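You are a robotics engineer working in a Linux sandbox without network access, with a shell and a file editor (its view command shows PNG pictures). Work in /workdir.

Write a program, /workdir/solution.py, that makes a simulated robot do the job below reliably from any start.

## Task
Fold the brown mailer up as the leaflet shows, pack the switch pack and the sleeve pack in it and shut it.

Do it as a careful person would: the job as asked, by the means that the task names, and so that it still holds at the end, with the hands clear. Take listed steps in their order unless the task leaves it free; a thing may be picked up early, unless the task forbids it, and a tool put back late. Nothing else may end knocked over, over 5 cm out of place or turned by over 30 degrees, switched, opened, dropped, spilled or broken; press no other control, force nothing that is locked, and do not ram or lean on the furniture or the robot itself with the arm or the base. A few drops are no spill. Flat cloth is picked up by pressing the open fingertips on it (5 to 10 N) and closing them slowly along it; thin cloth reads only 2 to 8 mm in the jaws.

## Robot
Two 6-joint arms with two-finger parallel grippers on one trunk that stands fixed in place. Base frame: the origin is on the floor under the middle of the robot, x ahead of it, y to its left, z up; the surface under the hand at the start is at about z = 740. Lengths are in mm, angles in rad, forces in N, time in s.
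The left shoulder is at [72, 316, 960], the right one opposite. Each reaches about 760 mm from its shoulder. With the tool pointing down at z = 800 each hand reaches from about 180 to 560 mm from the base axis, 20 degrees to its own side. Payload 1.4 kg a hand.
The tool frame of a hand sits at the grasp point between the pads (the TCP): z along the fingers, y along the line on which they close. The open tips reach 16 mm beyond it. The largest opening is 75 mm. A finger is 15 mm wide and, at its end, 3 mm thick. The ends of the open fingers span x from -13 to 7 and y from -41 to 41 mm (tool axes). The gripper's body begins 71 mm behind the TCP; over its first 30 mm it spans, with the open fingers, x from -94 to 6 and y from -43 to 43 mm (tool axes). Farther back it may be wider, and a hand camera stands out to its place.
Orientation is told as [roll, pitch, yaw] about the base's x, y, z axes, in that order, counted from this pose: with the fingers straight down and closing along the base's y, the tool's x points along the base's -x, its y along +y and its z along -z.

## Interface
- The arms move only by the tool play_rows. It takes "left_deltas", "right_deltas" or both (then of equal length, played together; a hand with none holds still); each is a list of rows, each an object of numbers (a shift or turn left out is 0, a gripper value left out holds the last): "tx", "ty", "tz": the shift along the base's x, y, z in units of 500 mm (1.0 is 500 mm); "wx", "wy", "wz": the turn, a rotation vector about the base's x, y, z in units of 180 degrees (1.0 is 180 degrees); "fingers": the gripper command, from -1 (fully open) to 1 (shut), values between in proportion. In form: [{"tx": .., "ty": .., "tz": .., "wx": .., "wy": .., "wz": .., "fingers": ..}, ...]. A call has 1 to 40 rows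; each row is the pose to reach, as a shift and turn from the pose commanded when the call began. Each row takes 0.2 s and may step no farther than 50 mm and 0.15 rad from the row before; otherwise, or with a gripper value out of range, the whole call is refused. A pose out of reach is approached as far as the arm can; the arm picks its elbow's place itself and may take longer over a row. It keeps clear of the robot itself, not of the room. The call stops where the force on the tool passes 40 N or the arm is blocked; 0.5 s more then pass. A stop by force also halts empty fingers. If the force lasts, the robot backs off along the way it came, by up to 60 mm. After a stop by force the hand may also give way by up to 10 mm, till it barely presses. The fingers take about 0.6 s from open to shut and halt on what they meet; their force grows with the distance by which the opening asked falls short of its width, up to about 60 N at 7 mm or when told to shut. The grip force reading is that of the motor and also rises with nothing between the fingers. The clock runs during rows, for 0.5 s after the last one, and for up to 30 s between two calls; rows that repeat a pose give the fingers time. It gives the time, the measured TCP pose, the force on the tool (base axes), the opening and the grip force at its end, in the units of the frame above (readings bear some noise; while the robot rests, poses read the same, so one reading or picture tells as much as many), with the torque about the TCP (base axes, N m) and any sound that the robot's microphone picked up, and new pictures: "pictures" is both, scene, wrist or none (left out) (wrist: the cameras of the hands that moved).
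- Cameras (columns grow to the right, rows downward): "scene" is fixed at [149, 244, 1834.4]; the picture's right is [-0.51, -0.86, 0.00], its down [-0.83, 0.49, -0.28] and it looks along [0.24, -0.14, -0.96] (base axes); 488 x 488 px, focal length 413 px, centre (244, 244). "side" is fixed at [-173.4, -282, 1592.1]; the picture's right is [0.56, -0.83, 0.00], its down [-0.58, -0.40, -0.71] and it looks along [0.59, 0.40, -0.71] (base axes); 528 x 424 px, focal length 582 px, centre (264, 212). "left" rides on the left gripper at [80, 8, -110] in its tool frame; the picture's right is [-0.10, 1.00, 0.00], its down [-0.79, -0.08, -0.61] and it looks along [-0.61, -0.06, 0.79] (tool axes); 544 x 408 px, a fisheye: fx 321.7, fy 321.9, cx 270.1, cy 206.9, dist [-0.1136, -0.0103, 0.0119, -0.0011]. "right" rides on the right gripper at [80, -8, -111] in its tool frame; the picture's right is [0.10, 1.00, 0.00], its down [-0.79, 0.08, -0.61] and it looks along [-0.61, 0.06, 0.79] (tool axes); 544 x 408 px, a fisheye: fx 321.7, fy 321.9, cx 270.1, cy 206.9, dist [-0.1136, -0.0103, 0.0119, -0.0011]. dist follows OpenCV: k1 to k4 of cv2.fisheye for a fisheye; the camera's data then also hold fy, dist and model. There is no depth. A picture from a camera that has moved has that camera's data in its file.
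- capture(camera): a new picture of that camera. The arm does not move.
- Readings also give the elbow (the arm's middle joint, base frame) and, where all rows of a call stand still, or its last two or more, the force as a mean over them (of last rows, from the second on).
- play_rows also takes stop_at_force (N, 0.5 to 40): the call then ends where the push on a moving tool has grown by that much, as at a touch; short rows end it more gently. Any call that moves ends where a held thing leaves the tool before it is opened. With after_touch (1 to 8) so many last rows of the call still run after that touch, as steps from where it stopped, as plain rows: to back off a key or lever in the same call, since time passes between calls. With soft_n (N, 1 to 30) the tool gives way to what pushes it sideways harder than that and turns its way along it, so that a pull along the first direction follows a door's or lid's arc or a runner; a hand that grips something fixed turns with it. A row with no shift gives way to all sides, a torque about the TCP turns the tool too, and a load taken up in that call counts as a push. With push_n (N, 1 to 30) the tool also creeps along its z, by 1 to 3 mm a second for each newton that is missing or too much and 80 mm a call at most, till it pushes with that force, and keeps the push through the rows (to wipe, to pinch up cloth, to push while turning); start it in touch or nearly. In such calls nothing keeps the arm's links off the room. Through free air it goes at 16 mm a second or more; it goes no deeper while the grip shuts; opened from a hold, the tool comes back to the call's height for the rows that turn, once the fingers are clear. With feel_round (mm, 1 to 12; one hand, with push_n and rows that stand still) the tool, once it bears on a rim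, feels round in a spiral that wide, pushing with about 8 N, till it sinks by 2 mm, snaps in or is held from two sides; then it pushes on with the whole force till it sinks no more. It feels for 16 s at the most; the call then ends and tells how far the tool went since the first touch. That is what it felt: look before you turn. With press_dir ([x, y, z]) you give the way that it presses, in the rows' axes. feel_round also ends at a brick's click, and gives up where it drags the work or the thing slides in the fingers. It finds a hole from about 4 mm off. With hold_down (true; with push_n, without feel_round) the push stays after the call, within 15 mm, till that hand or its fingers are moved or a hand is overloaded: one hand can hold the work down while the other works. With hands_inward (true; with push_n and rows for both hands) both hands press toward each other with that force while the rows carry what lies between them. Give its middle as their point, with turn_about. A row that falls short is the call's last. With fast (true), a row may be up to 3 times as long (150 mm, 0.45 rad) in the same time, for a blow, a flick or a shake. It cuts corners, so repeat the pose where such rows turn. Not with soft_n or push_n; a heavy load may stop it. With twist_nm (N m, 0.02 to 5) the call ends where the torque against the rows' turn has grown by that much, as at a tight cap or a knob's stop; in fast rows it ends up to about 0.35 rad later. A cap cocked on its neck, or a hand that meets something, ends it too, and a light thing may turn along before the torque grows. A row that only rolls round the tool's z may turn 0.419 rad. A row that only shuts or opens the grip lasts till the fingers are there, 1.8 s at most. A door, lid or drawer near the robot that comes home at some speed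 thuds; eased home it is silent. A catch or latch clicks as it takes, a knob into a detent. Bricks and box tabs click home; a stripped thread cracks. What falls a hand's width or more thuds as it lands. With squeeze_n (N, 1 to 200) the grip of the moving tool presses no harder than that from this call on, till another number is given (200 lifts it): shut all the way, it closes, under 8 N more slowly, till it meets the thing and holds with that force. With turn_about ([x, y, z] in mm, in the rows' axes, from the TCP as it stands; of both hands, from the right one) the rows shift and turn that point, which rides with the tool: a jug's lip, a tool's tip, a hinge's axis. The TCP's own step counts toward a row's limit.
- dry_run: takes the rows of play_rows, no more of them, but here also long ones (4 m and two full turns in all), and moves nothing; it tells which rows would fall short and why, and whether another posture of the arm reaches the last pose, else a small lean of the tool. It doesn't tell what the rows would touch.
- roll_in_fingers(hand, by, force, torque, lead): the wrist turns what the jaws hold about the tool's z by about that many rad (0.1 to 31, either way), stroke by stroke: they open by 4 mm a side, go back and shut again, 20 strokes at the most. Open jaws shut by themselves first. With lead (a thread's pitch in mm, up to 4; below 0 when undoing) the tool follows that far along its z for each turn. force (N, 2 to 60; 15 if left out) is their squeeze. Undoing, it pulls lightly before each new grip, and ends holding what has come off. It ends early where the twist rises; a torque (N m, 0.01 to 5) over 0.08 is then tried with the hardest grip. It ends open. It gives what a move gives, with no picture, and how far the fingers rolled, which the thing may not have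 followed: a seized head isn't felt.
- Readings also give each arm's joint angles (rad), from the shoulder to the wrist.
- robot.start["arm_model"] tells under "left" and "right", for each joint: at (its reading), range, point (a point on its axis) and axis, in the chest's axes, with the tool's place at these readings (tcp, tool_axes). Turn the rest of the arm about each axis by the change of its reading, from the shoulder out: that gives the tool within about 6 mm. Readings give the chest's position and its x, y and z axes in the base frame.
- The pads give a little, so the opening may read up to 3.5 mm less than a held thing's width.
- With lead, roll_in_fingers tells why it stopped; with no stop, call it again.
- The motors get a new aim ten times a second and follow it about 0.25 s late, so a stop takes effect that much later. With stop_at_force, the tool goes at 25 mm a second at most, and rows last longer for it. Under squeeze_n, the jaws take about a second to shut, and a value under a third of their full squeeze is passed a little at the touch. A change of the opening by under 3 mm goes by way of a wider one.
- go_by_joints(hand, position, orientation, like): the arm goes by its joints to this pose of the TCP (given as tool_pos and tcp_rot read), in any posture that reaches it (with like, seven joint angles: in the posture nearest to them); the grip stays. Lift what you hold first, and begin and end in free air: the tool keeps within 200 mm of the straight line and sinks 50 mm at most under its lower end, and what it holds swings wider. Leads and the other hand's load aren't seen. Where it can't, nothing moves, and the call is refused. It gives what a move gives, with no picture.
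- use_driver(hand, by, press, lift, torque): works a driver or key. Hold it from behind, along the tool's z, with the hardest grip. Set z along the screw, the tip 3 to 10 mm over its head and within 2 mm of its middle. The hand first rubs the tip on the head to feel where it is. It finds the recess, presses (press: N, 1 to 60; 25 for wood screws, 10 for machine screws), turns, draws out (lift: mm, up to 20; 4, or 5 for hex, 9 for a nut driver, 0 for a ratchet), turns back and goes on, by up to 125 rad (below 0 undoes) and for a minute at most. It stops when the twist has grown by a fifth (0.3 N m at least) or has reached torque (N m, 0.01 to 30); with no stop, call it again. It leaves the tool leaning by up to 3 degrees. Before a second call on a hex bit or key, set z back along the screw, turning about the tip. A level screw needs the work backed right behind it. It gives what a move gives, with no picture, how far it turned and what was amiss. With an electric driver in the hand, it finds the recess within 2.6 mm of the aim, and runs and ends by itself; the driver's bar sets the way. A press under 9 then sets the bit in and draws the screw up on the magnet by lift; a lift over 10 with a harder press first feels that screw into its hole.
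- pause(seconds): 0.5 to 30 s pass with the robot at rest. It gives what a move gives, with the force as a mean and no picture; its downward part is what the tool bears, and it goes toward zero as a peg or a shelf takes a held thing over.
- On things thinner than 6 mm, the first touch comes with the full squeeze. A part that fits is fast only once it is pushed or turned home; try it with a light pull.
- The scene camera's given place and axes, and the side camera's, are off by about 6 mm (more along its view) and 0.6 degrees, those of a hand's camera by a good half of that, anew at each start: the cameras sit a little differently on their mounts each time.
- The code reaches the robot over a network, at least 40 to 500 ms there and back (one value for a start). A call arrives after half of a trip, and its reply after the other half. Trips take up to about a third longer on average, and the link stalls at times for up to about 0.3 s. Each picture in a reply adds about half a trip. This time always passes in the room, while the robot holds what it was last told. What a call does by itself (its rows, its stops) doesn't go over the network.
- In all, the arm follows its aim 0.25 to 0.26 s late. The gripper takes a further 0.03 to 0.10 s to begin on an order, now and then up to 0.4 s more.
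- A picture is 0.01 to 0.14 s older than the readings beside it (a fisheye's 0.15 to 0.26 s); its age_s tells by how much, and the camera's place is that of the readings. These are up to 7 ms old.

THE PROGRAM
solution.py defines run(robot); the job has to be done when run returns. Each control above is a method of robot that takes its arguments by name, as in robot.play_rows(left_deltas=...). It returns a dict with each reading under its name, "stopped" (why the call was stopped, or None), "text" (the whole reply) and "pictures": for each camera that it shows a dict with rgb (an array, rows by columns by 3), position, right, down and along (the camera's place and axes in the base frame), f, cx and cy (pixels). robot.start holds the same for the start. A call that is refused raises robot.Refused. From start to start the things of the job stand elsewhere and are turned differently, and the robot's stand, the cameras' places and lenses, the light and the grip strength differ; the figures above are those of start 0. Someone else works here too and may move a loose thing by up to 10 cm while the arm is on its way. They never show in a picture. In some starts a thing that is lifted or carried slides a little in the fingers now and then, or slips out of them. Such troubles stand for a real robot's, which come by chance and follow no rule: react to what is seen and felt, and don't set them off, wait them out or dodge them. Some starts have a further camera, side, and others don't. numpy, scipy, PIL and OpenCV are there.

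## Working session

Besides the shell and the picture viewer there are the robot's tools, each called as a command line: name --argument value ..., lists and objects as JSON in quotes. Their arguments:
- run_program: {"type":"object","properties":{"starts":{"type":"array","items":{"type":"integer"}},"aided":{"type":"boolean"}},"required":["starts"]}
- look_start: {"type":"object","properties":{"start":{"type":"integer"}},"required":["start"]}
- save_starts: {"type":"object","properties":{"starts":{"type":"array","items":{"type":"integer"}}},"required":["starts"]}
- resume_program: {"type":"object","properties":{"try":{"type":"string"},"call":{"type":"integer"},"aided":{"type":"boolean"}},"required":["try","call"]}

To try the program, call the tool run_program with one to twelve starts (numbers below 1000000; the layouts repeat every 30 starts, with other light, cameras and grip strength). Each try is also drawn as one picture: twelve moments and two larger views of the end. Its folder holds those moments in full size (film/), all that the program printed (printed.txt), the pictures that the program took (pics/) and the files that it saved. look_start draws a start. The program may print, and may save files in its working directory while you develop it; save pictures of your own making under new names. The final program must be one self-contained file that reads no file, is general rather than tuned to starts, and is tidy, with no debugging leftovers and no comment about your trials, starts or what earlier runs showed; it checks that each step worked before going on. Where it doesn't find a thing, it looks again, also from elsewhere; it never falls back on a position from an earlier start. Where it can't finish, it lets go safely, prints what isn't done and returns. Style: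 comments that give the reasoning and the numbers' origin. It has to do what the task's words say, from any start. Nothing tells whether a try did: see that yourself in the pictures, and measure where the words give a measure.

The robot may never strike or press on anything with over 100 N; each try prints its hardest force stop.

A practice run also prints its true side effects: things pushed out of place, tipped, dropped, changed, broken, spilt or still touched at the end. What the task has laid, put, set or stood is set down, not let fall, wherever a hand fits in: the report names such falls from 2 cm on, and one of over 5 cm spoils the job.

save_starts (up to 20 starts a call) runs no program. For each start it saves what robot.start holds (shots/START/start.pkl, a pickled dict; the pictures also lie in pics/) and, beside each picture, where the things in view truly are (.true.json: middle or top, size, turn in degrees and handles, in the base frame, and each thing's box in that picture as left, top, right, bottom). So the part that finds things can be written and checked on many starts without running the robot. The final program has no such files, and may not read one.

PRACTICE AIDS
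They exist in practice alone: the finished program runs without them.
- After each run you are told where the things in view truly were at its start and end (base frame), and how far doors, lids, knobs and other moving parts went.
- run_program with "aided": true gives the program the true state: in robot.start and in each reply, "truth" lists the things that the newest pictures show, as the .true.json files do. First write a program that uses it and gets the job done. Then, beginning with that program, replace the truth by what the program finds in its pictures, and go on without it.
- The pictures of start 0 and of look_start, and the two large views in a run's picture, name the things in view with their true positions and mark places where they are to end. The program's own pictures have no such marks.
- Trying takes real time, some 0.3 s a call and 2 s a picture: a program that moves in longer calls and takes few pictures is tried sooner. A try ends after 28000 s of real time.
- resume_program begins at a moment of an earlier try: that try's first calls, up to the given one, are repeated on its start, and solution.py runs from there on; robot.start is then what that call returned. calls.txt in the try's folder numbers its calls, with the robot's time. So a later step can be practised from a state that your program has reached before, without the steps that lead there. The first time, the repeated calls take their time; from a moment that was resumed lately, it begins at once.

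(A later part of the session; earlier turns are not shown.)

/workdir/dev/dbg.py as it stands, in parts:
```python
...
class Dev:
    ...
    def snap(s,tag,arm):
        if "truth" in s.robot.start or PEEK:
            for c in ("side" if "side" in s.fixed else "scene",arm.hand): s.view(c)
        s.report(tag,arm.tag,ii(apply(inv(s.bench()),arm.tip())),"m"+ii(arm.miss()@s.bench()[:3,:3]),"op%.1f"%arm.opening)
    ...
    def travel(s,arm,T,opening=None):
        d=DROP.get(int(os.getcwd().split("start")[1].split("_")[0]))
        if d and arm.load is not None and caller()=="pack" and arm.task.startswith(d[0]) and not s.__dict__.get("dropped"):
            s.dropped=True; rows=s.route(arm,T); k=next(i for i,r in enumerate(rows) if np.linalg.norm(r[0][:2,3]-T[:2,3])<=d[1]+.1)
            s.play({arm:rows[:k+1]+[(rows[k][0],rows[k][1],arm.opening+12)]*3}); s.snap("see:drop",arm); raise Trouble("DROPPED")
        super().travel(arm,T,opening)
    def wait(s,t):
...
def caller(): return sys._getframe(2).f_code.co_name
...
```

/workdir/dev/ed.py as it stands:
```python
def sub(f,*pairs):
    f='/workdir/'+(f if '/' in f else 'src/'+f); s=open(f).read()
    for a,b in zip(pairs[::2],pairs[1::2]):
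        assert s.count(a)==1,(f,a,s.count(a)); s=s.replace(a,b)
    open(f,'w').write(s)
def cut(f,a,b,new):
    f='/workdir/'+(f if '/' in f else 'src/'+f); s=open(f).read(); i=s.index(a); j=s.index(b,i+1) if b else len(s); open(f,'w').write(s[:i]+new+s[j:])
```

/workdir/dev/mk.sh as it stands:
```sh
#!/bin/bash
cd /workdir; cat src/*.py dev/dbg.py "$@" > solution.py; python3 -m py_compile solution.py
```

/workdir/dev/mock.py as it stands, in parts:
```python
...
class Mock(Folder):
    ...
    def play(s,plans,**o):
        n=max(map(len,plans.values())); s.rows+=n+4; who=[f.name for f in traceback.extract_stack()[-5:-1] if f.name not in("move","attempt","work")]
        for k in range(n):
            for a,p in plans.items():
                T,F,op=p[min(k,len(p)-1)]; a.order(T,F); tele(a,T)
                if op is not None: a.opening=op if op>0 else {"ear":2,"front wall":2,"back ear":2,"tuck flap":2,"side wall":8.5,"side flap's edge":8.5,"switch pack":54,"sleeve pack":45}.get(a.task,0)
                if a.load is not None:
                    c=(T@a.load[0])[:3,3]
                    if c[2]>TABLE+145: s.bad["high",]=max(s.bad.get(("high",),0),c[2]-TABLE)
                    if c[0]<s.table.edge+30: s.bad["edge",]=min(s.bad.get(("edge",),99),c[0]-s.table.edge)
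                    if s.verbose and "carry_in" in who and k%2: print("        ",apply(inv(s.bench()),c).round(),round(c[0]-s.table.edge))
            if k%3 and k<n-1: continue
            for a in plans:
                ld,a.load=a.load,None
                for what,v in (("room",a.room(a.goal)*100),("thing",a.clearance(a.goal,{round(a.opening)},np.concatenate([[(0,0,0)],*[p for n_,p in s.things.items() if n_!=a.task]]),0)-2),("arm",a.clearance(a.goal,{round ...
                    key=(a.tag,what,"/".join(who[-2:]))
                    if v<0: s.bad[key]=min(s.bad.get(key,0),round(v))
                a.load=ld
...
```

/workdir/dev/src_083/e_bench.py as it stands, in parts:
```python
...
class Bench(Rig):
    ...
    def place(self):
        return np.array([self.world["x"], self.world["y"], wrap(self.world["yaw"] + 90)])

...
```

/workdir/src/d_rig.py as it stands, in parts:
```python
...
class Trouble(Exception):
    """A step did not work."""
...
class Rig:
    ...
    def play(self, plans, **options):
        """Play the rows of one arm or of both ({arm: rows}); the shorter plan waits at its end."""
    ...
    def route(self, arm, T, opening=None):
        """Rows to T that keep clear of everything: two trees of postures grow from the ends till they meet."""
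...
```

```bash
cd /workdir/dev; cp ../src/d_rig.py /tmp/d_rig_astray.py; cp src_083/d_rig.py ../src/d_rig.py; sed -i 's/TABLE+145/TABLE+165/' mock.py; cd ..; bash dev/mk.sh; cd dev; (python3 mock.py $(seq 0 14) > /tmp/m1 2>&1 &  python3 mock.py $(seq 15 29) > /tmp/m2 2>&1; wait); cat /tmp/m1 /tmp/m2 | grep -v "^   edge" | paste -sd' ' | tr -s ' ' | fold -w 220
```

```text
start 0 pack the switch pack [420. -13. -45.] t678 cpu3 d0 high=189 start 1 pack the switch pack [450. -33. -45.] t700 cpu3 d0 high=180 edge=25 start 2 pack the switch pack [460. -40. -45.] t658 cpu2 d0 edge=25 start 3 p
ack the switch pack [465. -43. -45.] t669 cpu2 d0 edge=25 start 4 pack the switch pack [420. -13. -45.] t681 cpu2 d0 high=189 start 5 pack the switch pack [420. -13. -45.] t735 cpu3 d0 high=189 pack the sleeve pack [420.
 13. 45.] t801 cpu3 d0 high=182 start 6 pack the switch pack [420. -13. -45.] t661 cpu2 d0 high=189 start 7 pack the switch pack [420. -13. -45.] t675 cpu2 d0 high=189 start 8 start 9 pack the switch pack [435. -23. -45.
] t655 cpu2 d0 high=189 start 10 find the things [368. 95. -21.] t9 cpu0 d0 L thing stand_back/travel=-22 L arm stand_back/travel=-17 pack the switch pack [420. -13. -45.] t644 cpu2 d0 high=189 start 11 pack the switch p
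ack [420. -13. -45.] t673 cpu3 d0 high=189 start 12 pack the switch pack [420. -13. -45.] t677 cpu3 d0 high=189 start 13 pack the switch pack [435. -23. -45.] t697 cpu3 d0 high=189 start 14 find the things [363. -32. -30
.] t7 cpu0 d0 R thing stand_back/travel=-25 R arm stand_back/travel=-20 pack the switch pack [425. -16. -45.] t675 cpu3 d0 high=189 pack the sleeve pack [425. 16. 45.] t741 cpu3 d0 high=183 start 15 pack the switch pack 
[420. -13. -45.] t677 cpu3 d0 high=189 start 16 start 17 pack the switch pack [465. -43. -45.] t688 cpu3 d0 edge=25 start 18 find the things [418. -23. 19.] t10 cpu1 d0 L thing stand_back/travel=-54 L arm stand_back/trav
el=-49 pack the switch pack [460. -40. -45.] t671 cpu2 d0 edge=25 start 19 pack the switch pack [470. -46. -45.] t703 cpu3 d0 high=180 start 20 pack the switch pack [470. -46. -45.] t672 cpu3 d0 high=179 start 21 pack th
e switch pack [485. -56. -45.] t680 cpu3 d0 edge=14 start 22 pack the switch pack [420. -13. -45.] t690 cpu3 d0 high=189 start 23 find the things [432. 86. -7.] t9 cpu0 d0 L thing stand_back/travel=-44 L arm stand_back/t
ravel=-39 pack the switch pack [470. -46. -45.] t662 cpu3 d0 high=179 start 24 start 25 pack the switch pack [420. -13. -45.] t647 cpu3 d0 high=189 start 26 find the things [392. 27. 14.] t9 cpu0 d0 L thing stand_back/tr
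avel=-17 L arm stand_back/travel=-12 start 27 pack the switch pack [460. -40. -45.] t624 cpu3 d0 high=176 edge=25 pack the sleeve pack [460. 40. 45.] t689 cpu3 d0 high=181 start 28 pack the switch pack [425. -16. -45.] t
656 cpu3 d0 high=189 start 29 pack the switch pack [425. -16. -45.] t660 cpu2 d0 high=189 
```

```bash
cd /workdir/dev; python3 - <<'E'
from ed import *
cut('dev/dbg.py','        if d and arm.load is not None and caller()=="pack"','        super().travel(arm,T,opening)','''        if d and arm.load is not None and caller()=="carry_in" and arm.task.startswith(d[0]) and not s.__dict__.get("dropped"):
            rows=s.route(arm,T); k=next((i for i,r in enumerate(rows) if np.linalg.norm(r[0][:2,3]-s.place()[:2])<=d[1]),None)
            if k is not None:
                s.dropped=True; s.play({arm:rows[:k+1]+[(rows[k][0],rows[k][1],arm.opening+12)]*3}); s.snap("see:drop",arm); raise Trouble("DROPPED")
''')
cut('dev/dbg.py','DROP={','\nQUIET','DROP={75:("sw",15),76:("sl",15),77:("sw",45),78:("sl",40),79:("sw",150),80:("sl",150),81:("sw",210),82:("sl",215),83:("sw",120),84:("sl",120),85:("sw",250),86:("sl",80)}')
E
cd ..; bash dev/mk.sh
```

```text
(no output)
```

run_program --starts '[75,76,77,78,79,80,81,82,83,84,85,86]' --aided true

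```text
start 75: the program ran to its end; ended at 1170 s after 489 calls; force stops 0; side effects: sm switches was dropped, not set down; switch pack was let fall 8 cm into its place; picture: runs/084_start75/film.png
truly, at the start (base frame, mm): brown mailer middle [374.0, 162.0, 742.0], turned -12.0 degrees; switch pack middle [363.0, -107.0, 749.0], turned 11.0 degrees; brown mailer inside top [375.0, 166.0, 743.0], turned -12.0 degrees; sleeve pack middle [271.0, 523.0, 748.0], turned -152.0 degrees; brown mailer left front ear middle [243.0, 102.0, 742.0], turned to -0.0 degrees (shut 90.0, open 0.0); brown mailer front wall middle [356.0, 77.0, 742.0], turned to -0.0 degrees (shut 90.0, open 0.0); brown mailer left outer wall middle [252.0, 188.0, 742.0], turned to -0.0 degrees (shut 90.0, open 0.0); brown mailer left wall top middle [219.0, 195.0, 742.0], turned to -0.0 degrees (shut 90.0, open 0.0); brown mailer left back ear middle [279.0, 270.0, 742.0], turned to -0.0 degrees (shut 90.0, open 0.0); brown mailer left lid wing middle [308.0, 353.0, 742.0], turned to -0.0 degrees (shut 90.0, open 0.0); brown mailer left inner wall middle [187.0, 202.0, 742.0], turned to -0.0 degrees (shut 90.0, open 0.0); brown mailer right front ear middle [468.0, 54.0, 742.0], turned to -0.0 degrees (shut 90.0, open 0.0); brown mailer back wall middle [392.0, 247.0, 742.0], turned to -0.1 degrees (shut 90.0, open 0.0); brown mailer lid middle [410.0, 331.0, 742.0], turned to 0.0 degrees (shut 90.0, open 0.0); brown mailer right outer wall middle [495.0, 136.0, 742.0], turned to -0.0 degrees (shut 90.0, open 0.0); brown mailer tuck flap middle [427.0, 411.0, 742.0], turned to 0.0 degrees (shut 90.0, open 0.0)
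truly, at the end (base frame, mm): brown mailer middle [406.0, -3.0, 741.0], turned -91.0 degrees; scrap tray middle [405.0, -440.0, 754.0], turned -90.0 degrees; rusty switch middle [310.0, -550.0, 744.0], turned -85.0 degrees; switch lead middle [455.0, -537.0, 742.0]; bright switch middle [450.0, -575.0, 744.0], turned -96.0 degrees; brown mailer left wall top middle [407.0, 87.0, 802.0], turned to 90.7 degrees (shut 90.0, open 0.0); brown mailer right wall top middle [405.0, -93.0, 803.0], turned to 90.2 degrees (shut 90.0, open 0.0); brown mailer left outer wall middle [407.0, 91.0, 772.0], turned to 89.5 degrees (shut 90.0, open 0.0); brown mailer right outer wall middle [405.0, -96.0, 772.0], turned to 89.5 degrees (shut 90.0, open 0.0); brown mailer left inner wall middle [407.0, 83.0, 772.0], turned to 88.7 degrees (shut 90.0, open 0.0); brown mailer left lid wing middle [408.0, 79.0, 778.0], turned to 90.8 degrees (shut 90.0, open 0.0); brown mailer right inner wall middle [405.0, -89.0, 772.0], turned to 89.2 degrees (shut 90.0, open 0.0); brown mailer right lid wing middle [406.0, -84.0, 778.0], turned to 92.0 degrees (shut 90.0, open 0.0); switch lead middle [596.0, -577.0, 742.0]; brown mailer front wall middle [349.0, -2.0, 772.0], turned to 89.1 degrees (shut 90.0, open 0.0); brown mailer tuck flap middle [352.0, -2.0, 771.0], turned to 88.2 degrees (shut 90.0, open 0.0)
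truly, parts that move: brown mailer left front ear turns from 90 (shut) to 0 (open) degrees: -0 at the start, -24.6 to 157.6 on the way, 89.5 at the end; brown mailer front wall turns from 90 (shut) to 0 (open) degrees: -0 at the start, -0 to 148.1 on the way, 89.1 at the end; brown mailer left outer wall turns from 90 (shut) to 0 (open) degrees: -0 at the start, -1 to 90.1 on the way, 89.5 at the end; brown mailer left wall top turns from 90 (shut) to 0 (open) degrees: -0 at the start, -0.8 to 97.9 on the way, 90.7 at the end; brown mailer left back ear turns from 90 (shut) to 0 (open) degrees: -0 at the start, -21.3 to 146.9 on the way, 89.5 at the end; brown mailer left lid wing turns from 90 (shut) to 0 (open) degrees: -0 at the start, -32.6 to 152.1 on the way, 90.8 at the end; brown mailer left inner wall turns from 90 (shut) to 0 (open) degrees: -0 at the start, -0 to 110.5 on the way, 88.7 at the end; brown mailer right front ear turns from 90 (shut) to 0 (open) degrees: -0 at the start, -29 to 148.6 on the way, 89.5 at the end
The mailer is folded, packed and shut.

start 76: the program ran to its end; ended at 1153 s after 507 calls; force stops 0; side effects: sm sleeves was dropped, not set down; sleeve pack was let fall 6 cm into its place; picture: runs/084_start76/film.png
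truly, at the start (base frame, mm): brown mailer middle [485.0, 55.0, 742.0], turned 30.0 degrees; switch pack middle [375.0, -273.0, 749.0], turned -75.0 degrees; brown mailer inside top [483.0, 58.0, 743.0], turned 30.0 degrees; sleeve pack middle [465.0, 409.0, 748.0], turned -170.0 degrees; brown mailer left inner wall middle [319.0, -40.0, 742.0], turned to -0.0 degrees (shut 90.0, open 0.0); brown mailer left wall top middle [348.0, -24.0, 742.0], turned to -0.0 degrees (shut 90.0, open 0.0); brown mailer left outer wall middle [377.0, -7.0, 742.0], turned to -0.0 degrees (shut 90.0, open 0.0); brown mailer left lid wing middle [308.0, 153.0, 742.0], turned to -0.0 degrees (shut 90.0, open 0.0); brown mailer left front ear middle [428.0, -77.0, 742.0], turned to -0.0 degrees (shut 90.0, open 0.0); brown mailer left back ear middle [342.0, 72.0, 742.0], turned to -0.0 degrees (shut 90.0, open 0.0); brown mailer lid middle [399.0, 204.0, 742.0], turned to 0.0 degrees (shut 90.0, open 0.0); brown mailer tuck flap middle [358.0, 275.0, 741.0], turned to 0.0 degrees (shut 90.0, open 0.0); brown mailer back wall middle [441.0, 130.0, 742.0], turned to -0.0 degrees (shut 90.0, open 0.0); brown mailer front wall middle [528.0, -20.0, 742.0], turned to -0.0 degrees (shut 90.0, open 0.0); brown mailer right lid wing middle [489.0, 257.0, 742.0], turned to -0.0 degrees (shut 90.0, open 0.0); brown mailer right back ear middle [542.0, 186.0, 742.0], turned to -0.0 degrees (shut 90.0, open 0.0)
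truly, at the end (base frame, mm): brown mailer middle [434.0, 3.0, 741.0], turned -98.0 degrees; scrap tray middle [505.0, -540.0, 754.0], turned -90.0 degrees; rusty switch middle [410.0, -650.0, 744.0], turned -85.0 degrees; brown mailer left wall top middle [446.0, 92.0, 803.0], turned to 87.5 degrees (shut 90.0, open 0.0); brown mailer right wall top middle [423.0, -86.0, 803.0], turned to 87.9 degrees (shut 90.0, open 0.0); brown mailer left outer wall middle [447.0, 96.0, 772.0], turned to 89.5 degrees (shut 90.0, open 0.0); brown mailer right outer wall middle [422.0, -90.0, 772.0], turned to 89.5 degrees (shut 90.0, open 0.0); brown mailer left inner wall middle [446.0, 89.0, 773.0], turned to 91.8 degrees (shut 90.0, open 0.0); brown mailer right inner wall middle [423.0, -83.0, 773.0], turned to 91.4 degrees (shut 90.0, open 0.0); switch lead middle [555.0, -637.0, 742.0]; brown mailer front wall middle [378.0, 11.0, 772.0], turned to 89.1 degrees (shut 90.0, open 0.0); brown mailer tuck flap middle [381.0, 10.0, 771.0], turned to 88.3 degrees (shut 90.0, open 0.0); brown mailer lid middle [435.0, 3.0, 800.0], turned to 91.3 degrees (shut 90.0, open 0.0)
truly, parts that move: brown mailer left inner wall turns from 90 (shut) to 0 (open) degrees: -0 at the start, -0 to 111.1 on the way, 91.8 at the end; brown mailer left wall top turns from 90 (shut) to 0 (open) degrees: -0 at the start, -0.8 to 98.1 on the way, 87.5 at the end; brown mailer left outer wall turns from 90 (shut) to 0 (open) degrees: -0 at the start, -0.5 to 90.1 on the way, 89.5 at the end; brown mailer left lid wing turns from 90 (shut) to 0 (open) degrees: -0 at the start, -40.1 to 152.7 on the way, 91.1 at the end; brown mailer left front ear turns from 90 (shut) to 0 (open) degrees: -0 at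 the start, -24.8 to 155.5 on the way, 89.5 at the end; brown mailer left back ear turns from 90 (shut) to 0 (open) degrees: -0 at the start, -23.5 to 142.7 on the way, 89.5 at the end; brown mailer lid turns from 90 (shut) to 0 (open) degrees: 0 at the start, -18.6 to 91.3 on the way, 91.3 at the end; brown mailer tuck flap turns from 90 (shut) to 0 (open) degrees: 0 at the start, -1.2 to 115 on the way, 88.3 at the end
The mailer is folded, packed and shut.

start 77: the program ran to its end; ended at 859 s after 376 calls; force stops 0; side effects: switch pack was let fall 5 cm into its place; picture: runs/084_start77/film.png
truly, at the start (base frame, mm): brown mailer middle [481.0, -46.0, 742.0], turned -48.0 degrees; switch pack middle [397.0, -300.0, 749.0], turned 62.0 degrees; brown mailer inside top [484.0, -44.0, 743.0], turned -48.0 degrees; sleeve pack middle [501.0, 337.0, 748.0], turned -2.0 degrees; brown mailer left inner wall middle [353.0, 95.0, 742.0], turned to -0.0 degrees (shut 90.0, open 0.0); brown mailer left wall top middle [375.0, 71.0, 742.0], turned to -0.0 degrees (shut 90.0, open 0.0); brown mailer left outer wall middle [398.0, 46.0, 742.0], turned to -0.0 degrees (shut 90.0, open 0.0); brown mailer left front ear middle [340.0, -19.0, 742.0], turned to -0.0 degrees (shut 90.0, open 0.0); brown mailer front wall middle [417.0, -105.0, 742.0], turned to -0.0 degrees (shut 90.0, open 0.0); brown mailer left back ear middle [467.0, 96.0, 742.0], turned to -0.0 degrees (shut 90.0, open 0.0); brown mailer right front ear middle [494.0, -189.0, 742.0], turned to -0.0 degrees (shut 90.0, open 0.0); brown mailer left lid wing middle [539.0, 147.0, 742.0], turned to -0.0 degrees (shut 90.0, open 0.0); brown mailer back wall middle [546.0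, 12.0, 742.0], turned to -0.0 degrees (shut 90.0, open 0.0); brown mailer right outer wall middle [564.0, -138.0, 742.0], turned to -0.0 degrees (shut 90.0, open 0.0); brown mailer right wall top middle [587.0, -163.0, 742.0], turned to -0.0 degrees (shut 90.0, open 0.0); brown mailer lid middle [609.0, 69.0, 742.0], turned to 0.0 degrees (shut 90.0, open 0.0)
truly, at the end (base frame, mm): brown mailer middle [401.0, 212.0, 741.0], turned -103.0 degrees; switch pack middle [388.0, 183.0, 780.0], turned -103.0 degrees; brown mailer inside top [405.0, 212.0, 743.0], turned -103.0 degrees; sleeve pack middle [517.0, 364.0, 748.0], turned -21.0 degrees; brown mailer left wall top middle [422.0, 300.0, 803.0], turned to 84.1 degrees (shut 90.0, open 0.0); brown mailer left front ear middle [392.0, 307.0, 770.0], turned to 89.5 degrees (shut 90.0, open 0.0); brown mailer left outer wall middle [423.0, 303.0, 772.0], turned to 89.6 degrees (shut 90.0, open 0.0); brown mailer left inner wall middle [421.0, 297.0, 773.0], turned to 95.2 degrees (shut 90.0, open 0.0); brown mailer left lid wing middle [494.0, 297.0, 857.0], turned to -16.9 degrees (shut 90.0, open 0.0); brown mailer front wall middle [347.0, 225.0, 772.0], turned to 90.8 degrees (shut 90.0, open 0.0); brown mailer tuck flap middle [469.0, 196.0, 939.0], turned to 0.1 degrees (shut 90.0, open 0.0); brown mailer lid middle [464.0, 198.0, 857.0], turned to -0.2 degrees (shut 90.0, open 0.0); brown mailer back wall middle [458.0, 199.0, 772.0], turned to 86.3 degrees (shut 90.0, open 0.0); scrap tray middle [505.0, -540.0, 754.0], turned -90.0 degrees; brown mailer right wall top middle [380.0, 125.0, 803.0], turned to 87.9 degrees (shut 90.0, open 0.0); rusty switch middle [410.0, -650.0, 744.0], turned -85.0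 degrees
truly, parts that move: brown mailer left inner wall turns from 90 (shut) to 0 (open) degrees: -0 at the start, -0 to 110.8 on the way, 95.2 at the end; brown mailer left wall top turns from 90 (shut) to 0 (open) degrees: -0 at the start, -0.9 to 98.1 on the way, 84.1 at the end; brown mailer left outer wall turns from 90 (shut) to 0 (open) degrees: -0 at the start, -1.1 to 90.4 on the way, 89.6 at the end; brown mailer left front ear turns from 90 (shut) to 0 (open) degrees: -0 at the start, -25.3 to 154.9 on the way, 89.5 at the end; brown mailer front wall turns from 90 (shut) to 0 (open) degrees: -0 at the start, -0 to 148.2 on the way, 90.8 at the end; brown mailer left back ear turns from 90 (shut) to 0 (open) degrees: -0 at the start, -21.5 to 142.8 on the way, 89.5 at the end; brown mailer right front ear turns from 90 (shut) to 0 (open) degrees: -0 at the start, -29.6 to 144.6 on the way, 89.5 at the end; brown mailer left lid wing turns from 90 (shut) to 0 (open) degrees: -0 at the start, -33.8 to -0 on the way, -16.9 at the end
Not done: pack the switch pack; pack the sleeve pack; fold t

start 78: the program ran to its end; ended at 1277 s after 530 calls; force stops 0; side effects: sm sleeves was dropped, not set down; sleeve pack was let fall 6 cm into its place; picture: runs/084_start78/film.png
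truly, at the start (base frame, mm): brown mailer middle [418.0, -23.0, 741.0], turned -71.0 degrees; switch pack middle [401.0, -322.0, 749.0], turned 151.0 degrees; brown mailer inside top [422.0, -22.0, 743.0], turned -71.0 degrees; sleeve pack middle [480.0, 284.0, 748.0], turned -64.0 degrees; brown mailer left wall top middle [368.0, 126.0, 741.0], turned to 0.0 degrees (shut 90.0, open 0.0); brown mailer left inner wall middle [357.0, 158.0, 741.0], turned to 0.0 degrees (shut 90.0, open 0.0); brown mailer left front ear middle [300.0, 58.0, 741.0], turned to -0.0 degrees (shut 90.0, open 0.0); brown mailer left outer wall middle [378.0, 94.0, 741.0], turned to -0.0 degrees (shut 90.0, open 0.0); brown mailer left back ear middle [462.0, 113.0, 741.0], turned to 0.0 degrees (shut 90.0, open 0.0); brown mailer front wall middle [336.0, -51.0, 741.0], turned to 0.0 degrees (shut 90.0, open 0.0); brown mailer back wall middle [500.0, 4.0, 741.0], turned to -0.0 degrees (shut 90.0, open 0.0); brown mailer left lid wing middle [549.0, 131.0, 741.0], turned to 0.0 degrees (shut 90.0, open 0.0); brown mailer lid middle [581.0, 31.0, 741.0], turned to -0.0 degrees (shut 90.0, open 0.0); brown mailer right front ear middle [373.0, -160.0, 741.0], turned to -0.0 degrees (shut 90.0, open 0.0); brown mailer right outer wall middle [457.0, -141.0, 741.0], turned to -0.0 degrees (shut 90.0, open 0.0); brown mailer right back ear middle [536.0, -105.0, 741.0], turned to 0.0 degrees (shut 90.0, open 0.0)
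truly, at the end (base frame, mm): brown mailer middle [429.0, 2.0, 741.0], turned -97.0 degrees; scrap tray middle [505.0, -590.0, 754.0], turned -90.0 degrees; rusty switch middle [410.0, -700.0, 744.0], turned -85.0 degrees; brown mailer right wall top middle [418.0, -87.0, 803.0], turned to 84.4 degrees (shut 90.0, open 0.0); brown mailer left wall top middle [440.0, 92.0, 803.0], turned to 84.8 degrees (shut 90.0, open 0.0); brown mailer right outer wall middle [418.0, -90.0, 772.0], turned to 89.6 degrees (shut 90.0, open 0.0); brown mailer left outer wall middle [441.0, 95.0, 772.0], turned to 89.6 degrees (shut 90.0, open 0.0); brown mailer left inner wall middle [440.0, 88.0, 773.0], turned to 94.5 degrees (shut 90.0, open 0.0); brown mailer right inner wall middle [419.0, -83.0, 773.0], turned to 94.9 degrees (shut 90.0, open 0.0); brown mailer right lid wing middle [420.0, -79.0, 778.0], turned to 90.7 degrees (shut 90.0, open 0.0); switch lead middle [555.0, -687.0, 742.0]; brown mailer front wall middle [373.0, 9.0, 772.0], turned to 89.1 degrees (shut 90.0, open 0.0); brown mailer tuck flap middle [376.0, 9.0, 771.0], turned to 88.4 degrees (shut 90.0, open 0.0); brown mailer lid middle [429.0, 2.0, 800.0], turned to 91.2 degrees (shut 90.0, open 0.0); bright switch middle [550.0, -725.0, 744.0], turned -96.0 degrees
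truly, parts that move: brown mailer left wall top turns from 90 (shut) to 0 (open) degrees: 0 at the start, -0.8 to 98 on the way, 84.8 at the end; brown mailer left inner wall turns from 90 (shut) to 0 (open) degrees: 0 at the start, 0 to 111.3 on the way, 94.5 at the end; brown mailer left front ear turns from 90 (shut) to 0 (open) degrees: -0 at the start, -24.9 to 157.8 on the way, 89.5 at the end; brown mailer left outer wall turns from 90 (shut) to 0 (open) degrees: -0 at the start, -0.9 to 90.2 on the way, 89.6 at the end; brown mailer left back ear turns from 90 (shut) to 0 (open) degrees: 0 at the start, -23.1 to 146.3 on the way, 89.5 at the end; brown mailer front wall turns from 90 (shut) to 0 (open) degrees: 0 at the start, -0.1 to 148.1 on the way, 89.1 at the end; brown mailer back wall turns from 90 (shut) to 0 (open) degrees: -0 at the start, -0.1 to 147.4 on the way, 91.2 at the end; brown mailer left lid wing turns from 90 (shut) to 0 (open) degrees: 0 at the start, -39.6 to 154.1 on the way, 91.6 at the end
The mailer is folded, packed and shut.

start 79: the program ran to its end; ended at 1394 s after 554 calls; force stops 0; side effects: none; picture: runs/084_start79/film.png
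truly, at the start (base frame, mm): brown mailer middle [545.0, 37.0, 742.0], turned 54.0 degrees; switch pack middle [554.0, -392.0, 749.0], turned -56.0 degrees; brown mailer inside top [542.0, 39.0, 743.0], turned 54.0 degrees; sleeve pack middle [435.0, 346.0, 748.0], turned 82.0 degrees; brown mailer left inner wall middle [433.0, -118.0, 742.0], turned to -0.0 degrees (shut 90.0, open 0.0); brown mailer left wall top middle [453.0, -91.0, 742.0], turned to -0.0 degrees (shut 90.0, open 0.0); brown mailer tuck flap middle [340.0, 186.0, 741.0], turned to 0.0 degrees (shut 90.0, open 0.0); brown mailer left lid wing middle [344.0, 54.0, 742.0], turned to -0.0 degrees (shut 90.0, open 0.0); brown mailer lid middle [406.0, 138.0, 742.0], turned to 0.0 degrees (shut 90.0, open 0.0); brown mailer left outer wall middle [473.0, -64.0, 742.0], turned to -0.0 degrees (shut 90.0, open 0.0); brown mailer left back ear middle [409.0, -6.0, 742.0], turned to -0.0 degrees (shut 90.0, open 0.0); brown mailer left front ear middle [547.0, -107.0, 742.0], turned to -0.0 degrees (shut 90.0, open 0.0); brown mailer back wall middle [475.0, 88.0, 742.0], turned to -0.0 degrees (shut 90.0, open 0.0); brown mailer right lid wing middle [466.0, 223.0, 742.0], turned to -0.0 degrees (shut 90.0, open 0.0); brown mailer right back ear middle [543.0, 180.0, 742.0], turned to -0.0 degrees (shut 90.0, open 0.0); brown mailer front wall middle [616.0, -14.0, 742.0], turned to -0.0 degrees (shut 90.0, open 0.0)
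truly, at the end (base frame, mm): brown mailer middle [414.0, 6.0, 741.0], turned -94.0 degrees; scrap tray middle [505.0, -590.0, 754.0], turned -90.0 degrees; brown mailer left wall top middle [420.0, 96.0, 803.0], turned to 85.5 degrees (shut 90.0, open 0.0); rusty switch middle [410.0, -700.0, 744.0], turned -85.0 degrees; brown mailer right wall top middle [408.0, -84.0, 803.0], turned to 84.8 degrees (shut 90.0, open 0.0); brown mailer left outer wall middle [420.0, 100.0, 772.0], turned to 89.6 degrees (shut 90.0, open 0.0); brown mailer right front ear middle [375.0, -82.0, 772.0], turned to 89.5 degrees (shut 90.0, open 0.0); brown mailer right outer wall middle [408.0, -87.0, 772.0], turned to 89.6 degrees (shut 90.0, open 0.0); brown mailer left inner wall middle [419.0, 92.0, 773.0], turned to 93.8 degrees (shut 90.0, open 0.0); brown mailer right inner wall middle [408.0, -80.0, 773.0], turned to 94.5 degrees (shut 90.0, open 0.0); switch lead middle [555.0, -687.0, 742.0]; brown mailer front wall middle [356.0, 10.0, 772.0], turned to 86.8 degrees (shut 90.0, open 0.0); brown mailer tuck flap middle [360.0, 10.0, 771.0], turned to 88.0 degrees (shut 90.0, open 0.0); brown mailer lid middle [414.0, 6.0, 800.0], turned to 91.5 degrees (shut 90.0, open 0.0)
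truly, parts that move: brown mailer left inner wall turns from 90 (shut) to 0 (open) degrees: -0 at the start, -0 to 110.9 on the way, 93.8 at the end; brown mailer left wall top turns from 90 (shut) to 0 (open) degrees: -0 at the start, -0.9 to 98.2 on the way, 85.5 at the end; brown mailer tuck flap turns from 90 (shut) to 0 (open) degrees: 0 at the start, -0.5 to 113.7 on the way, 88 at the end; brown mailer left lid wing turns from 90 (shut) to 0 (open) degrees: -0 at the start, -39.6 to 151.2 on the way, 90.2 at the end; brown mailer lid turns from 90 (shut) to 0 (open) degrees: 0 at the start, -18.5 to 91.5 on the way, 91.5 at the end; brown mailer left outer wall turns from 90 (shut) to 0 (open) degrees: -0 at the start, -0.9 to 90.4 on the way, 89.6 at the end; brown mailer left back ear turns from 90 (shut) to 0 (open) degrees: -0 at the start, -23.8 to 143.4 on the way, 89.5 at the end; brown mailer left front ear turns from 90 (shut) to 0 (open) degrees: -0 at the start, -24.3 to 156.8 on the way, 89.5 at the end
The mailer is folded, packed and shut.

start 80: the program ran to its end; ended at 1306 s after 524 calls; force stops 0; side effects: none; picture: runs/084_start80/film.png
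truly, at the start (base frame, mm): brown mailer middle [412.0, -38.0, 742.0], turned -31.0 degrees; switch pack middle [489.0, -235.0, 749.0], turned -5.0 degrees; brown mailer inside top [414.0, -35.0, 743.0], turned -31.0 degrees; sleeve pack middle [613.0, 317.0, 748.0], turned 130.0 degrees; rusty switch middle [410.0, -650.0, 744.0], turned -85.0 degrees; scrap tray middle [505.0, -540.0, 754.0], turned -90.0 degrees; brown mailer left lid wing middle [412.0, 164.0, 742.0], turned to 0.0 degrees (shut 90.0, open 0.0); switch lead middle [555.0, -637.0, 742.0]; brown mailer right front ear middle [465.0, -171.0, 742.0], turned to -0.0 degrees (shut 90.0, open 0.0); bright switch middle [550.0, -675.0, 744.0], turned -96.0 degrees; brown mailer front wall middle [367.0, -112.0, 742.0], turned to -0.0 degrees (shut 90.0, open 0.0)
truly, at the end (base frame, mm): brown mailer middle [407.0, 8.0, 741.0], turned -91.0 degrees; scrap tray middle [505.0, -540.0, 754.0], turned -90.0 degrees; rusty switch middle [410.0, -650.0, 744.0], turned -85.0 degrees; brown mailer right wall top middle [406.0, -82.0, 803.0], turned to 84.6 degrees (shut 90.0, open 0.0); brown mailer left wall top middle [408.0, 98.0, 803.0], turned to 89.8 degrees (shut 90.0, open 0.0); brown mailer right outer wall middle [406.0, -86.0, 772.0], turned to 89.6 degrees (shut 90.0, open 0.0); brown mailer left outer wall middle [408.0, 101.0, 772.0], turned to 89.5 degrees (shut 90.0, open 0.0); brown mailer right inner wall middle [406.0, -79.0, 773.0], turned to 94.7 degrees (shut 90.0, open 0.0); brown mailer left inner wall middle [408.0, 94.0, 773.0], turned to 89.5 degrees (shut 90.0, open 0.0); switch lead middle [555.0, -637.0, 742.0]; bright switch middle [550.0, -675.0, 744.0], turned -96.0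 degrees; brown mailer front wall middle [350.0, 8.0, 772.0], turned to 88.8 degrees (shut 90.0, open 0.0); brown mailer tuck flap middle [353.0, 8.0, 771.0], turned to 88.2 degrees (shut 90.0, open 0.0); brown mailer lid middle [408.0, 8.0, 800.0], turned to 91.4 degrees (shut 90.0, open 0.0)
truly, parts that move: brown mailer left lid wing turns from 90 (shut) to 0 (open) degrees: 0 at the start, -35.3 to 153.5 on the way, 91.8 at the end; brown mailer right front ear turns from 90 (shut) to 0 (open) degrees: -0 at the start, -27.9 to 155.4 on the way, 89.5 at the end; brown mailer front wall turns from 90 (shut) to 0 (open) degrees: -0 at the start, -0 to 147.6 on the way, 88.8 at the end; brown mailer back wall turns from 90 (shut) to 0 (open) degrees: -0.1 at the start, -0.1 to 146.9 on the way, 91.1 at the end; brown mailer right outer wall turns from 90 (shut) to 0 (open) degrees: -0 at the start, -6.6 to 90.4 on the way, 89.6 at the end; brown mailer right back ear turns from 90 (shut) to 0 (open) degrees: -0 at the start, -25.7 to 143.3 on the way, 89.5 at the end; brown mailer right wall top turns from 90 (shut) to 0 (open) degrees: -0 at the start, -0.7 to 98.3 on the way, 84.6 at the end; brown mailer left outer wall turns from 90 (shut) to 0 (open) degrees: -0.1 at the start, -0.6 to 90.4 on the way, 89.5 at the end
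The mailer is folded, packed and shut.

start 81: the program ran to its end; ended at 1174 s after 524 calls; force stops 0; side effects: none; picture: runs/084_start81/film.png
truly, at the start (base frame, mm): brown mailer middle [490.0, -59.0, 741.0], turned -108.0 degrees; switch pack middle [483.0, -373.0, 749.0], turned -85.0 degrees; brown mailer inside top [494.0, -61.0, 743.0], turned -108.0 degrees; sleeve pack middle [468.0, 338.0, 748.0], turned -67.0 degrees; brown mailer right front ear middle [372.0, -141.0, 741.0], turned to -0.0 degrees (shut 90.0, open 0.0); brown mailer right wall top middle [440.0, -209.0, 741.0], turned to 0.0 degrees (shut 90.0, open 0.0); brown mailer right inner wall middle [429.0, -241.0, 741.0], turned to 0.0 degrees (shut 90.0, open 0.0); brown mailer right outer wall middle [451.0, -177.0, 741.0], turned to -0.0 degrees (shut 90.0, open 0.0); brown mailer front wall middle [408.0, -32.0, 741.0], turned to 0.0 degrees (shut 90.0, open 0.0); brown mailer right back ear middle [535.0, -196.0, 741.0], turned to 0.0 degrees (shut 90.0, open 0.0); brown mailer back wall middle [572.0, -87.0, 741.0], turned to -0.0 degrees (shut 90.0, open 0.0); brown mailer right lid wing middle [621.0, -213.0, 741.0], turned to 0.0 degrees (shut 90.0, open 0.0); brown mailer left front ear middle [445.0, 77.0, 741.0], turned to -0.0 degrees (shut 90.0, open 0.0); brown mailer left outer wall middle [529.0, 58.0, 741.0], turned to -0.0 degrees (shut 90.0, open 0.0); brown mailer lid middle [653.0, -114.0, 741.0], turned to -0.0 degrees (shut 90.0, open 0.0); brown mailer left back ear middle [607.0, 22.0, 741.0], turned to 0.0 degrees (shut 90.0, open 0.0)
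truly, at the end (base frame, mm): brown mailer middle [422.0, 0.0, 741.0], turned -91.0 degrees; brown mailer left wall top middle [424.0, 91.0, 803.0], turned to 90.4 degrees (shut 90.0, open 0.0); scrap tray middle [555.0, -590.0, 754.0], turned -90.0 degrees; brown mailer right wall top middle [420.0, -90.0, 803.0], turned to 86.1 degrees (shut 90.0, open 0.0); brown mailer left outer wall middle [424.0, 94.0, 772.0], turned to 89.5 degrees (shut 90.0, open 0.0); brown mailer left inner wall middle [424.0, 87.0, 772.0], turned to 89.0 degrees (shut 90.0, open 0.0); brown mailer right outer wall middle [420.0, -93.0, 772.0], turned to 89.6 degrees (shut 90.0, open 0.0); rusty switch middle [460.0, -700.0, 744.0], turned -85.0 degrees; brown mailer right inner wall middle [420.0, -86.0, 773.0], turned to 93.2 degrees (shut 90.0, open 0.0); brown mailer right lid wing middle [421.0, -82.0, 778.0], turned to 89.5 degrees (shut 90.0, open 0.0); brown mailer front wall middle [365.0, 2.0, 772.0], turned to 89.1 degrees (shut 90.0, open 0.0); brown mailer tuck flap middle [368.0, 1.0, 771.0], turned to 88.2 degrees (shut 90.0, open 0.0); brown mailer lid middle [423.0, 0.0, 800.0], turned to 91.4 degrees (shut 90.0, open 0.0)
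truly, parts that move: brown mailer right front ear turns from 90 (shut) to 0 (open) degrees: -0 at the start, -27.9 to 156.9 on the way, 89.5 at the end; brown mailer right wall top turns from 90 (shut) to 0 (open) degrees: 0 at the start, -0.9 to 99.3 on the way, 86.1 at the end; brown mailer right inner wall turns from 90 (shut) to 0 (open) degrees: 0 at the start, 0 to 111.1 on the way, 93.2 at the end; brown mailer right outer wall turns from 90 (shut) to 0 (open) degrees: -0 at the start, -6.7 to 90.4 on the way, 89.6 at the end; brown mailer front wall turns from 90 (shut) to 0 (open) degrees: 0 at the start, 0 to 147.7 on the way, 89.1 at the end; brown mailer right back ear turns from 90 (shut) to 0 (open) degrees: 0 at the start, -27.8 to 146.9 on the way, 89.5 at the end; brown mailer back wall turns from 90 (shut) to 0 (open) degrees: -0 at the start, -0.1 to 147.7 on the way, 91 at the end; brown mailer right lid wing turns from 90 (shut) to 0 (open) degrees: 0 at the start, 0 to 150.9 on the way, 89.5 at the end
The mailer is folded, packed and shut.

start 82: the program ran to its end; ended at 1282 s after 525 calls; force stops 0; side effects: none; picture: runs/084_start82/film.png
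truly, at the start (base frame, mm): brown mailer middle [402.0, 77.0, 741.0], turned -117.0 degrees; switch pack middle [409.0, -253.0, 749.0], turned -41.0 degrees; brown mailer inside top [405.0, 75.0, 743.0], turned -117.0 degrees; sleeve pack middle [383.0, 360.0, 748.0], turned 119.0 degrees; brown mailer left front ear middle [378.0, 218.0, 741.0], turned to -0.0 degrees (shut 90.0, open 0.0); brown mailer right front ear middle [273.0, 14.0, 741.0], turned to -0.0 degrees (shut 90.0, open 0.0); brown mailer right wall top middle [330.0, -64.0, 741.0], turned to 0.0 degrees (shut 90.0, open 0.0); brown mailer right inner wall middle [315.0, -93.0, 741.0], turned to 0.0 degrees (shut 90.0, open 0.0); brown mailer right outer wall middle [345.0, -34.0, 741.0], turned to -0.0 degrees (shut 90.0, open 0.0); brown mailer front wall middle [324.0, 116.0, 741.0], turned to 0.0 degrees (shut 90.0, open 0.0); brown mailer left outer wall middle [458.0, 187.0, 741.0], turned to -0.0 degrees (shut 90.0, open 0.0); brown mailer left wall top middle [473.0, 217.0, 741.0], turned to 0.0 degrees (shut 90.0, open 0.0); brown mailer right back ear middle [426.0, -64.0, 741.0], turned to 0.0 degrees (shut 90.0, open 0.0); brown mailer left inner wall middle [489.0, 247.0, 741.0], turned to 0.0 degrees (shut 90.0, open 0.0); brown mailer left back ear middle [530.0, 140.0, 741.0], turned to 0.0 degrees (shut 90.0, open 0.0); brown mailer back wall middle [479.0, 37.0, 741.0], turned to -0.0 degrees (shut 90.0, open 0.0)
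truly, at the end (base frame, mm): brown mailer middle [406.0, 6.0, 741.0], turned -91.0 degrees; scrap tray middle [455.0, -540.0, 754.0], turned -90.0 degrees; rusty switch middle [360.0, -650.0, 744.0], turned -85.0 degrees; brown mailer left wall top middle [407.0, 96.0, 803.0], turned to 87.9 degrees (shut 90.0, open 0.0); brown mailer right wall top middle [405.0, -85.0, 803.0], turned to 90.3 degrees (shut 90.0, open 0.0); brown mailer left outer wall middle [407.0, 99.0, 772.0], turned to 89.5 degrees (shut 90.0, open 0.0); switch lead middle [505.0, -637.0, 742.0]; brown mailer right outer wall middle [405.0, -88.0, 772.0], turned to 89.5 degrees (shut 90.0, open 0.0); brown mailer left inner wall middle [407.0, 92.0, 773.0], turned to 91.4 degrees (shut 90.0, open 0.0); brown mailer right inner wall middle [405.0, -81.0, 772.0], turned to 89.0 degrees (shut 90.0, open 0.0); brown mailer right lid wing middle [406.0, -76.0, 778.0], turned to 91.1 degrees (shut 90.0, open 0.0); bright switch middle [500.0, -675.0, 744.0], turned -96.0 degrees; brown mailer front wall middle [349.0, 6.0, 772.0], turned to 89.1 degrees (shut 90.0, open 0.0); brown mailer tuck flap middle [352.0, 6.0, 771.0], turned to 88.3 degrees (shut 90.0, open 0.0); brown mailer lid middle [406.0, 6.0, 800.0], turned to 91.3 degrees (shut 90.0, open 0.0)
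truly, parts that move: brown mailer left front ear turns from 90 (shut) to 0 (open) degrees: -0 at the start, -23.5 to 159.8 on the way, 89.5 at the end; brown mailer right front ear turns from 90 (shut) to 0 (open) degrees: -0 at the start, -27.8 to 154.3 on the way, 89.5 at the end; brown mailer right wall top turns from 90 (shut) to 0 (open) degrees: 0 at the start, -0.9 to 98.4 on the way, 90.3 at the end; brown mailer right inner wall turns from 90 (shut) to 0 (open) degrees: 0 at the start, -1.3 to 111.5 on the way, 89 at the end; brown mailer right outer wall turns from 90 (shut) to 0 (open) degrees: -0 at the start, -6.9 to 90.3 on the way, 89.5 at the end; brown mailer front wall turns from 90 (shut) to 0 (open) degrees: 0 at the start, -0.1 to 147.6 on the way, 89.1 at the end; brown mailer left outer wall turns from 90 (shut) to 0 (open) degrees: -0 at the start, -0.1 to 90.4 on the way, 89.5 at the end; brown mailer left wall top turns from 90 (shut) to 0 (open) degrees: 0 at the start, -1.1 to 98.3 on the way, 87.9 at the end
The mailer is folded, packed and shut.

start 83: the program ran to its end; ended at 1361 s after 520 calls; force stops 0; side effects: none; picture: runs/084_start83/film.png
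truly, at the start (base frame, mm): brown mailer middle [432.0, 86.0, 741.0], turned -97.0 degrees; switch pack middle [485.0, -244.0, 749.0], turned -151.0 degrees; brown mailer inside top [436.0, 85.0, 743.0], turned -97.0 degrees; sleeve pack middle [484.0, 394.0, 748.0], turned 137.0 degrees; scrap tray middle [505.0, -540.0, 754.0], turned -90.0 degrees; rusty switch middle [410.0, -650.0, 744.0], turned -85.0 degrees; switch lead middle [555.0, -637.0, 742.0]; brown mailer right inner wall middle [409.0, -104.0, 741.0], turned to 0.0 degrees (shut 90.0, open 0.0); brown mailer left front ear middle [361.0, 210.0, 741.0], turned to -0.0 degrees (shut 90.0, open 0.0); brown mailer left inner wall middle [455.0, 276.0, 741.0], turned to 0.0 degrees (shut 90.0, open 0.0); bright switch middle [550.0, -675.0, 744.0], turned -96.0 degrees; brown mailer left wall top middle [451.0, 243.0, 741.0], turned to 0.0 degrees (shut 90.0, open 0.0); brown mailer right wall top middle [413.0, -71.0, 741.0], turned to 0.0 degrees (shut 90.0, open 0.0)
truly, at the end (base frame, mm): brown mailer middle [408.0, 2.0, 741.0], turned -91.0 degrees; scrap tray middle [505.0, -540.0, 754.0], turned -90.0 degrees; rusty switch middle [410.0, -650.0, 744.0], turned -85.0 degrees; brown mailer left wall top middle [409.0, 93.0, 803.0], turned to 85.8 degrees (shut 90.0, open 0.0); brown mailer right wall top middle [407.0, -88.0, 803.0], turned to 83.0 degrees (shut 90.0, open 0.0); brown mailer left outer wall middle [409.0, 96.0, 772.0], turned to 89.6 degrees (shut 90.0, open 0.0); brown mailer left inner wall middle [409.0, 89.0, 773.0], turned to 93.5 degrees (shut 90.0, open 0.0); brown mailer right outer wall middle [407.0, -91.0, 772.0], turned to 89.6 degrees (shut 90.0, open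 0.0); brown mailer right inner wall middle [407.0, -84.0, 773.0], turned to 96.3 degrees (shut 90.0, open 0.0); switch lead middle [555.0, -637.0, 742.0]; brown mailer front wall middle [351.0, 3.0, 772.0], turned to 89.1 degrees (shut 90.0, open 0.0); brown mailer tuck flap middle [355.0, 3.0, 771.0], turned to 88.2 degrees (shut 90.0, open 0.0); brown mailer lid middle [409.0, 2.0, 800.0], turned to 91.4 degrees (shut 90.0, open 0.0)
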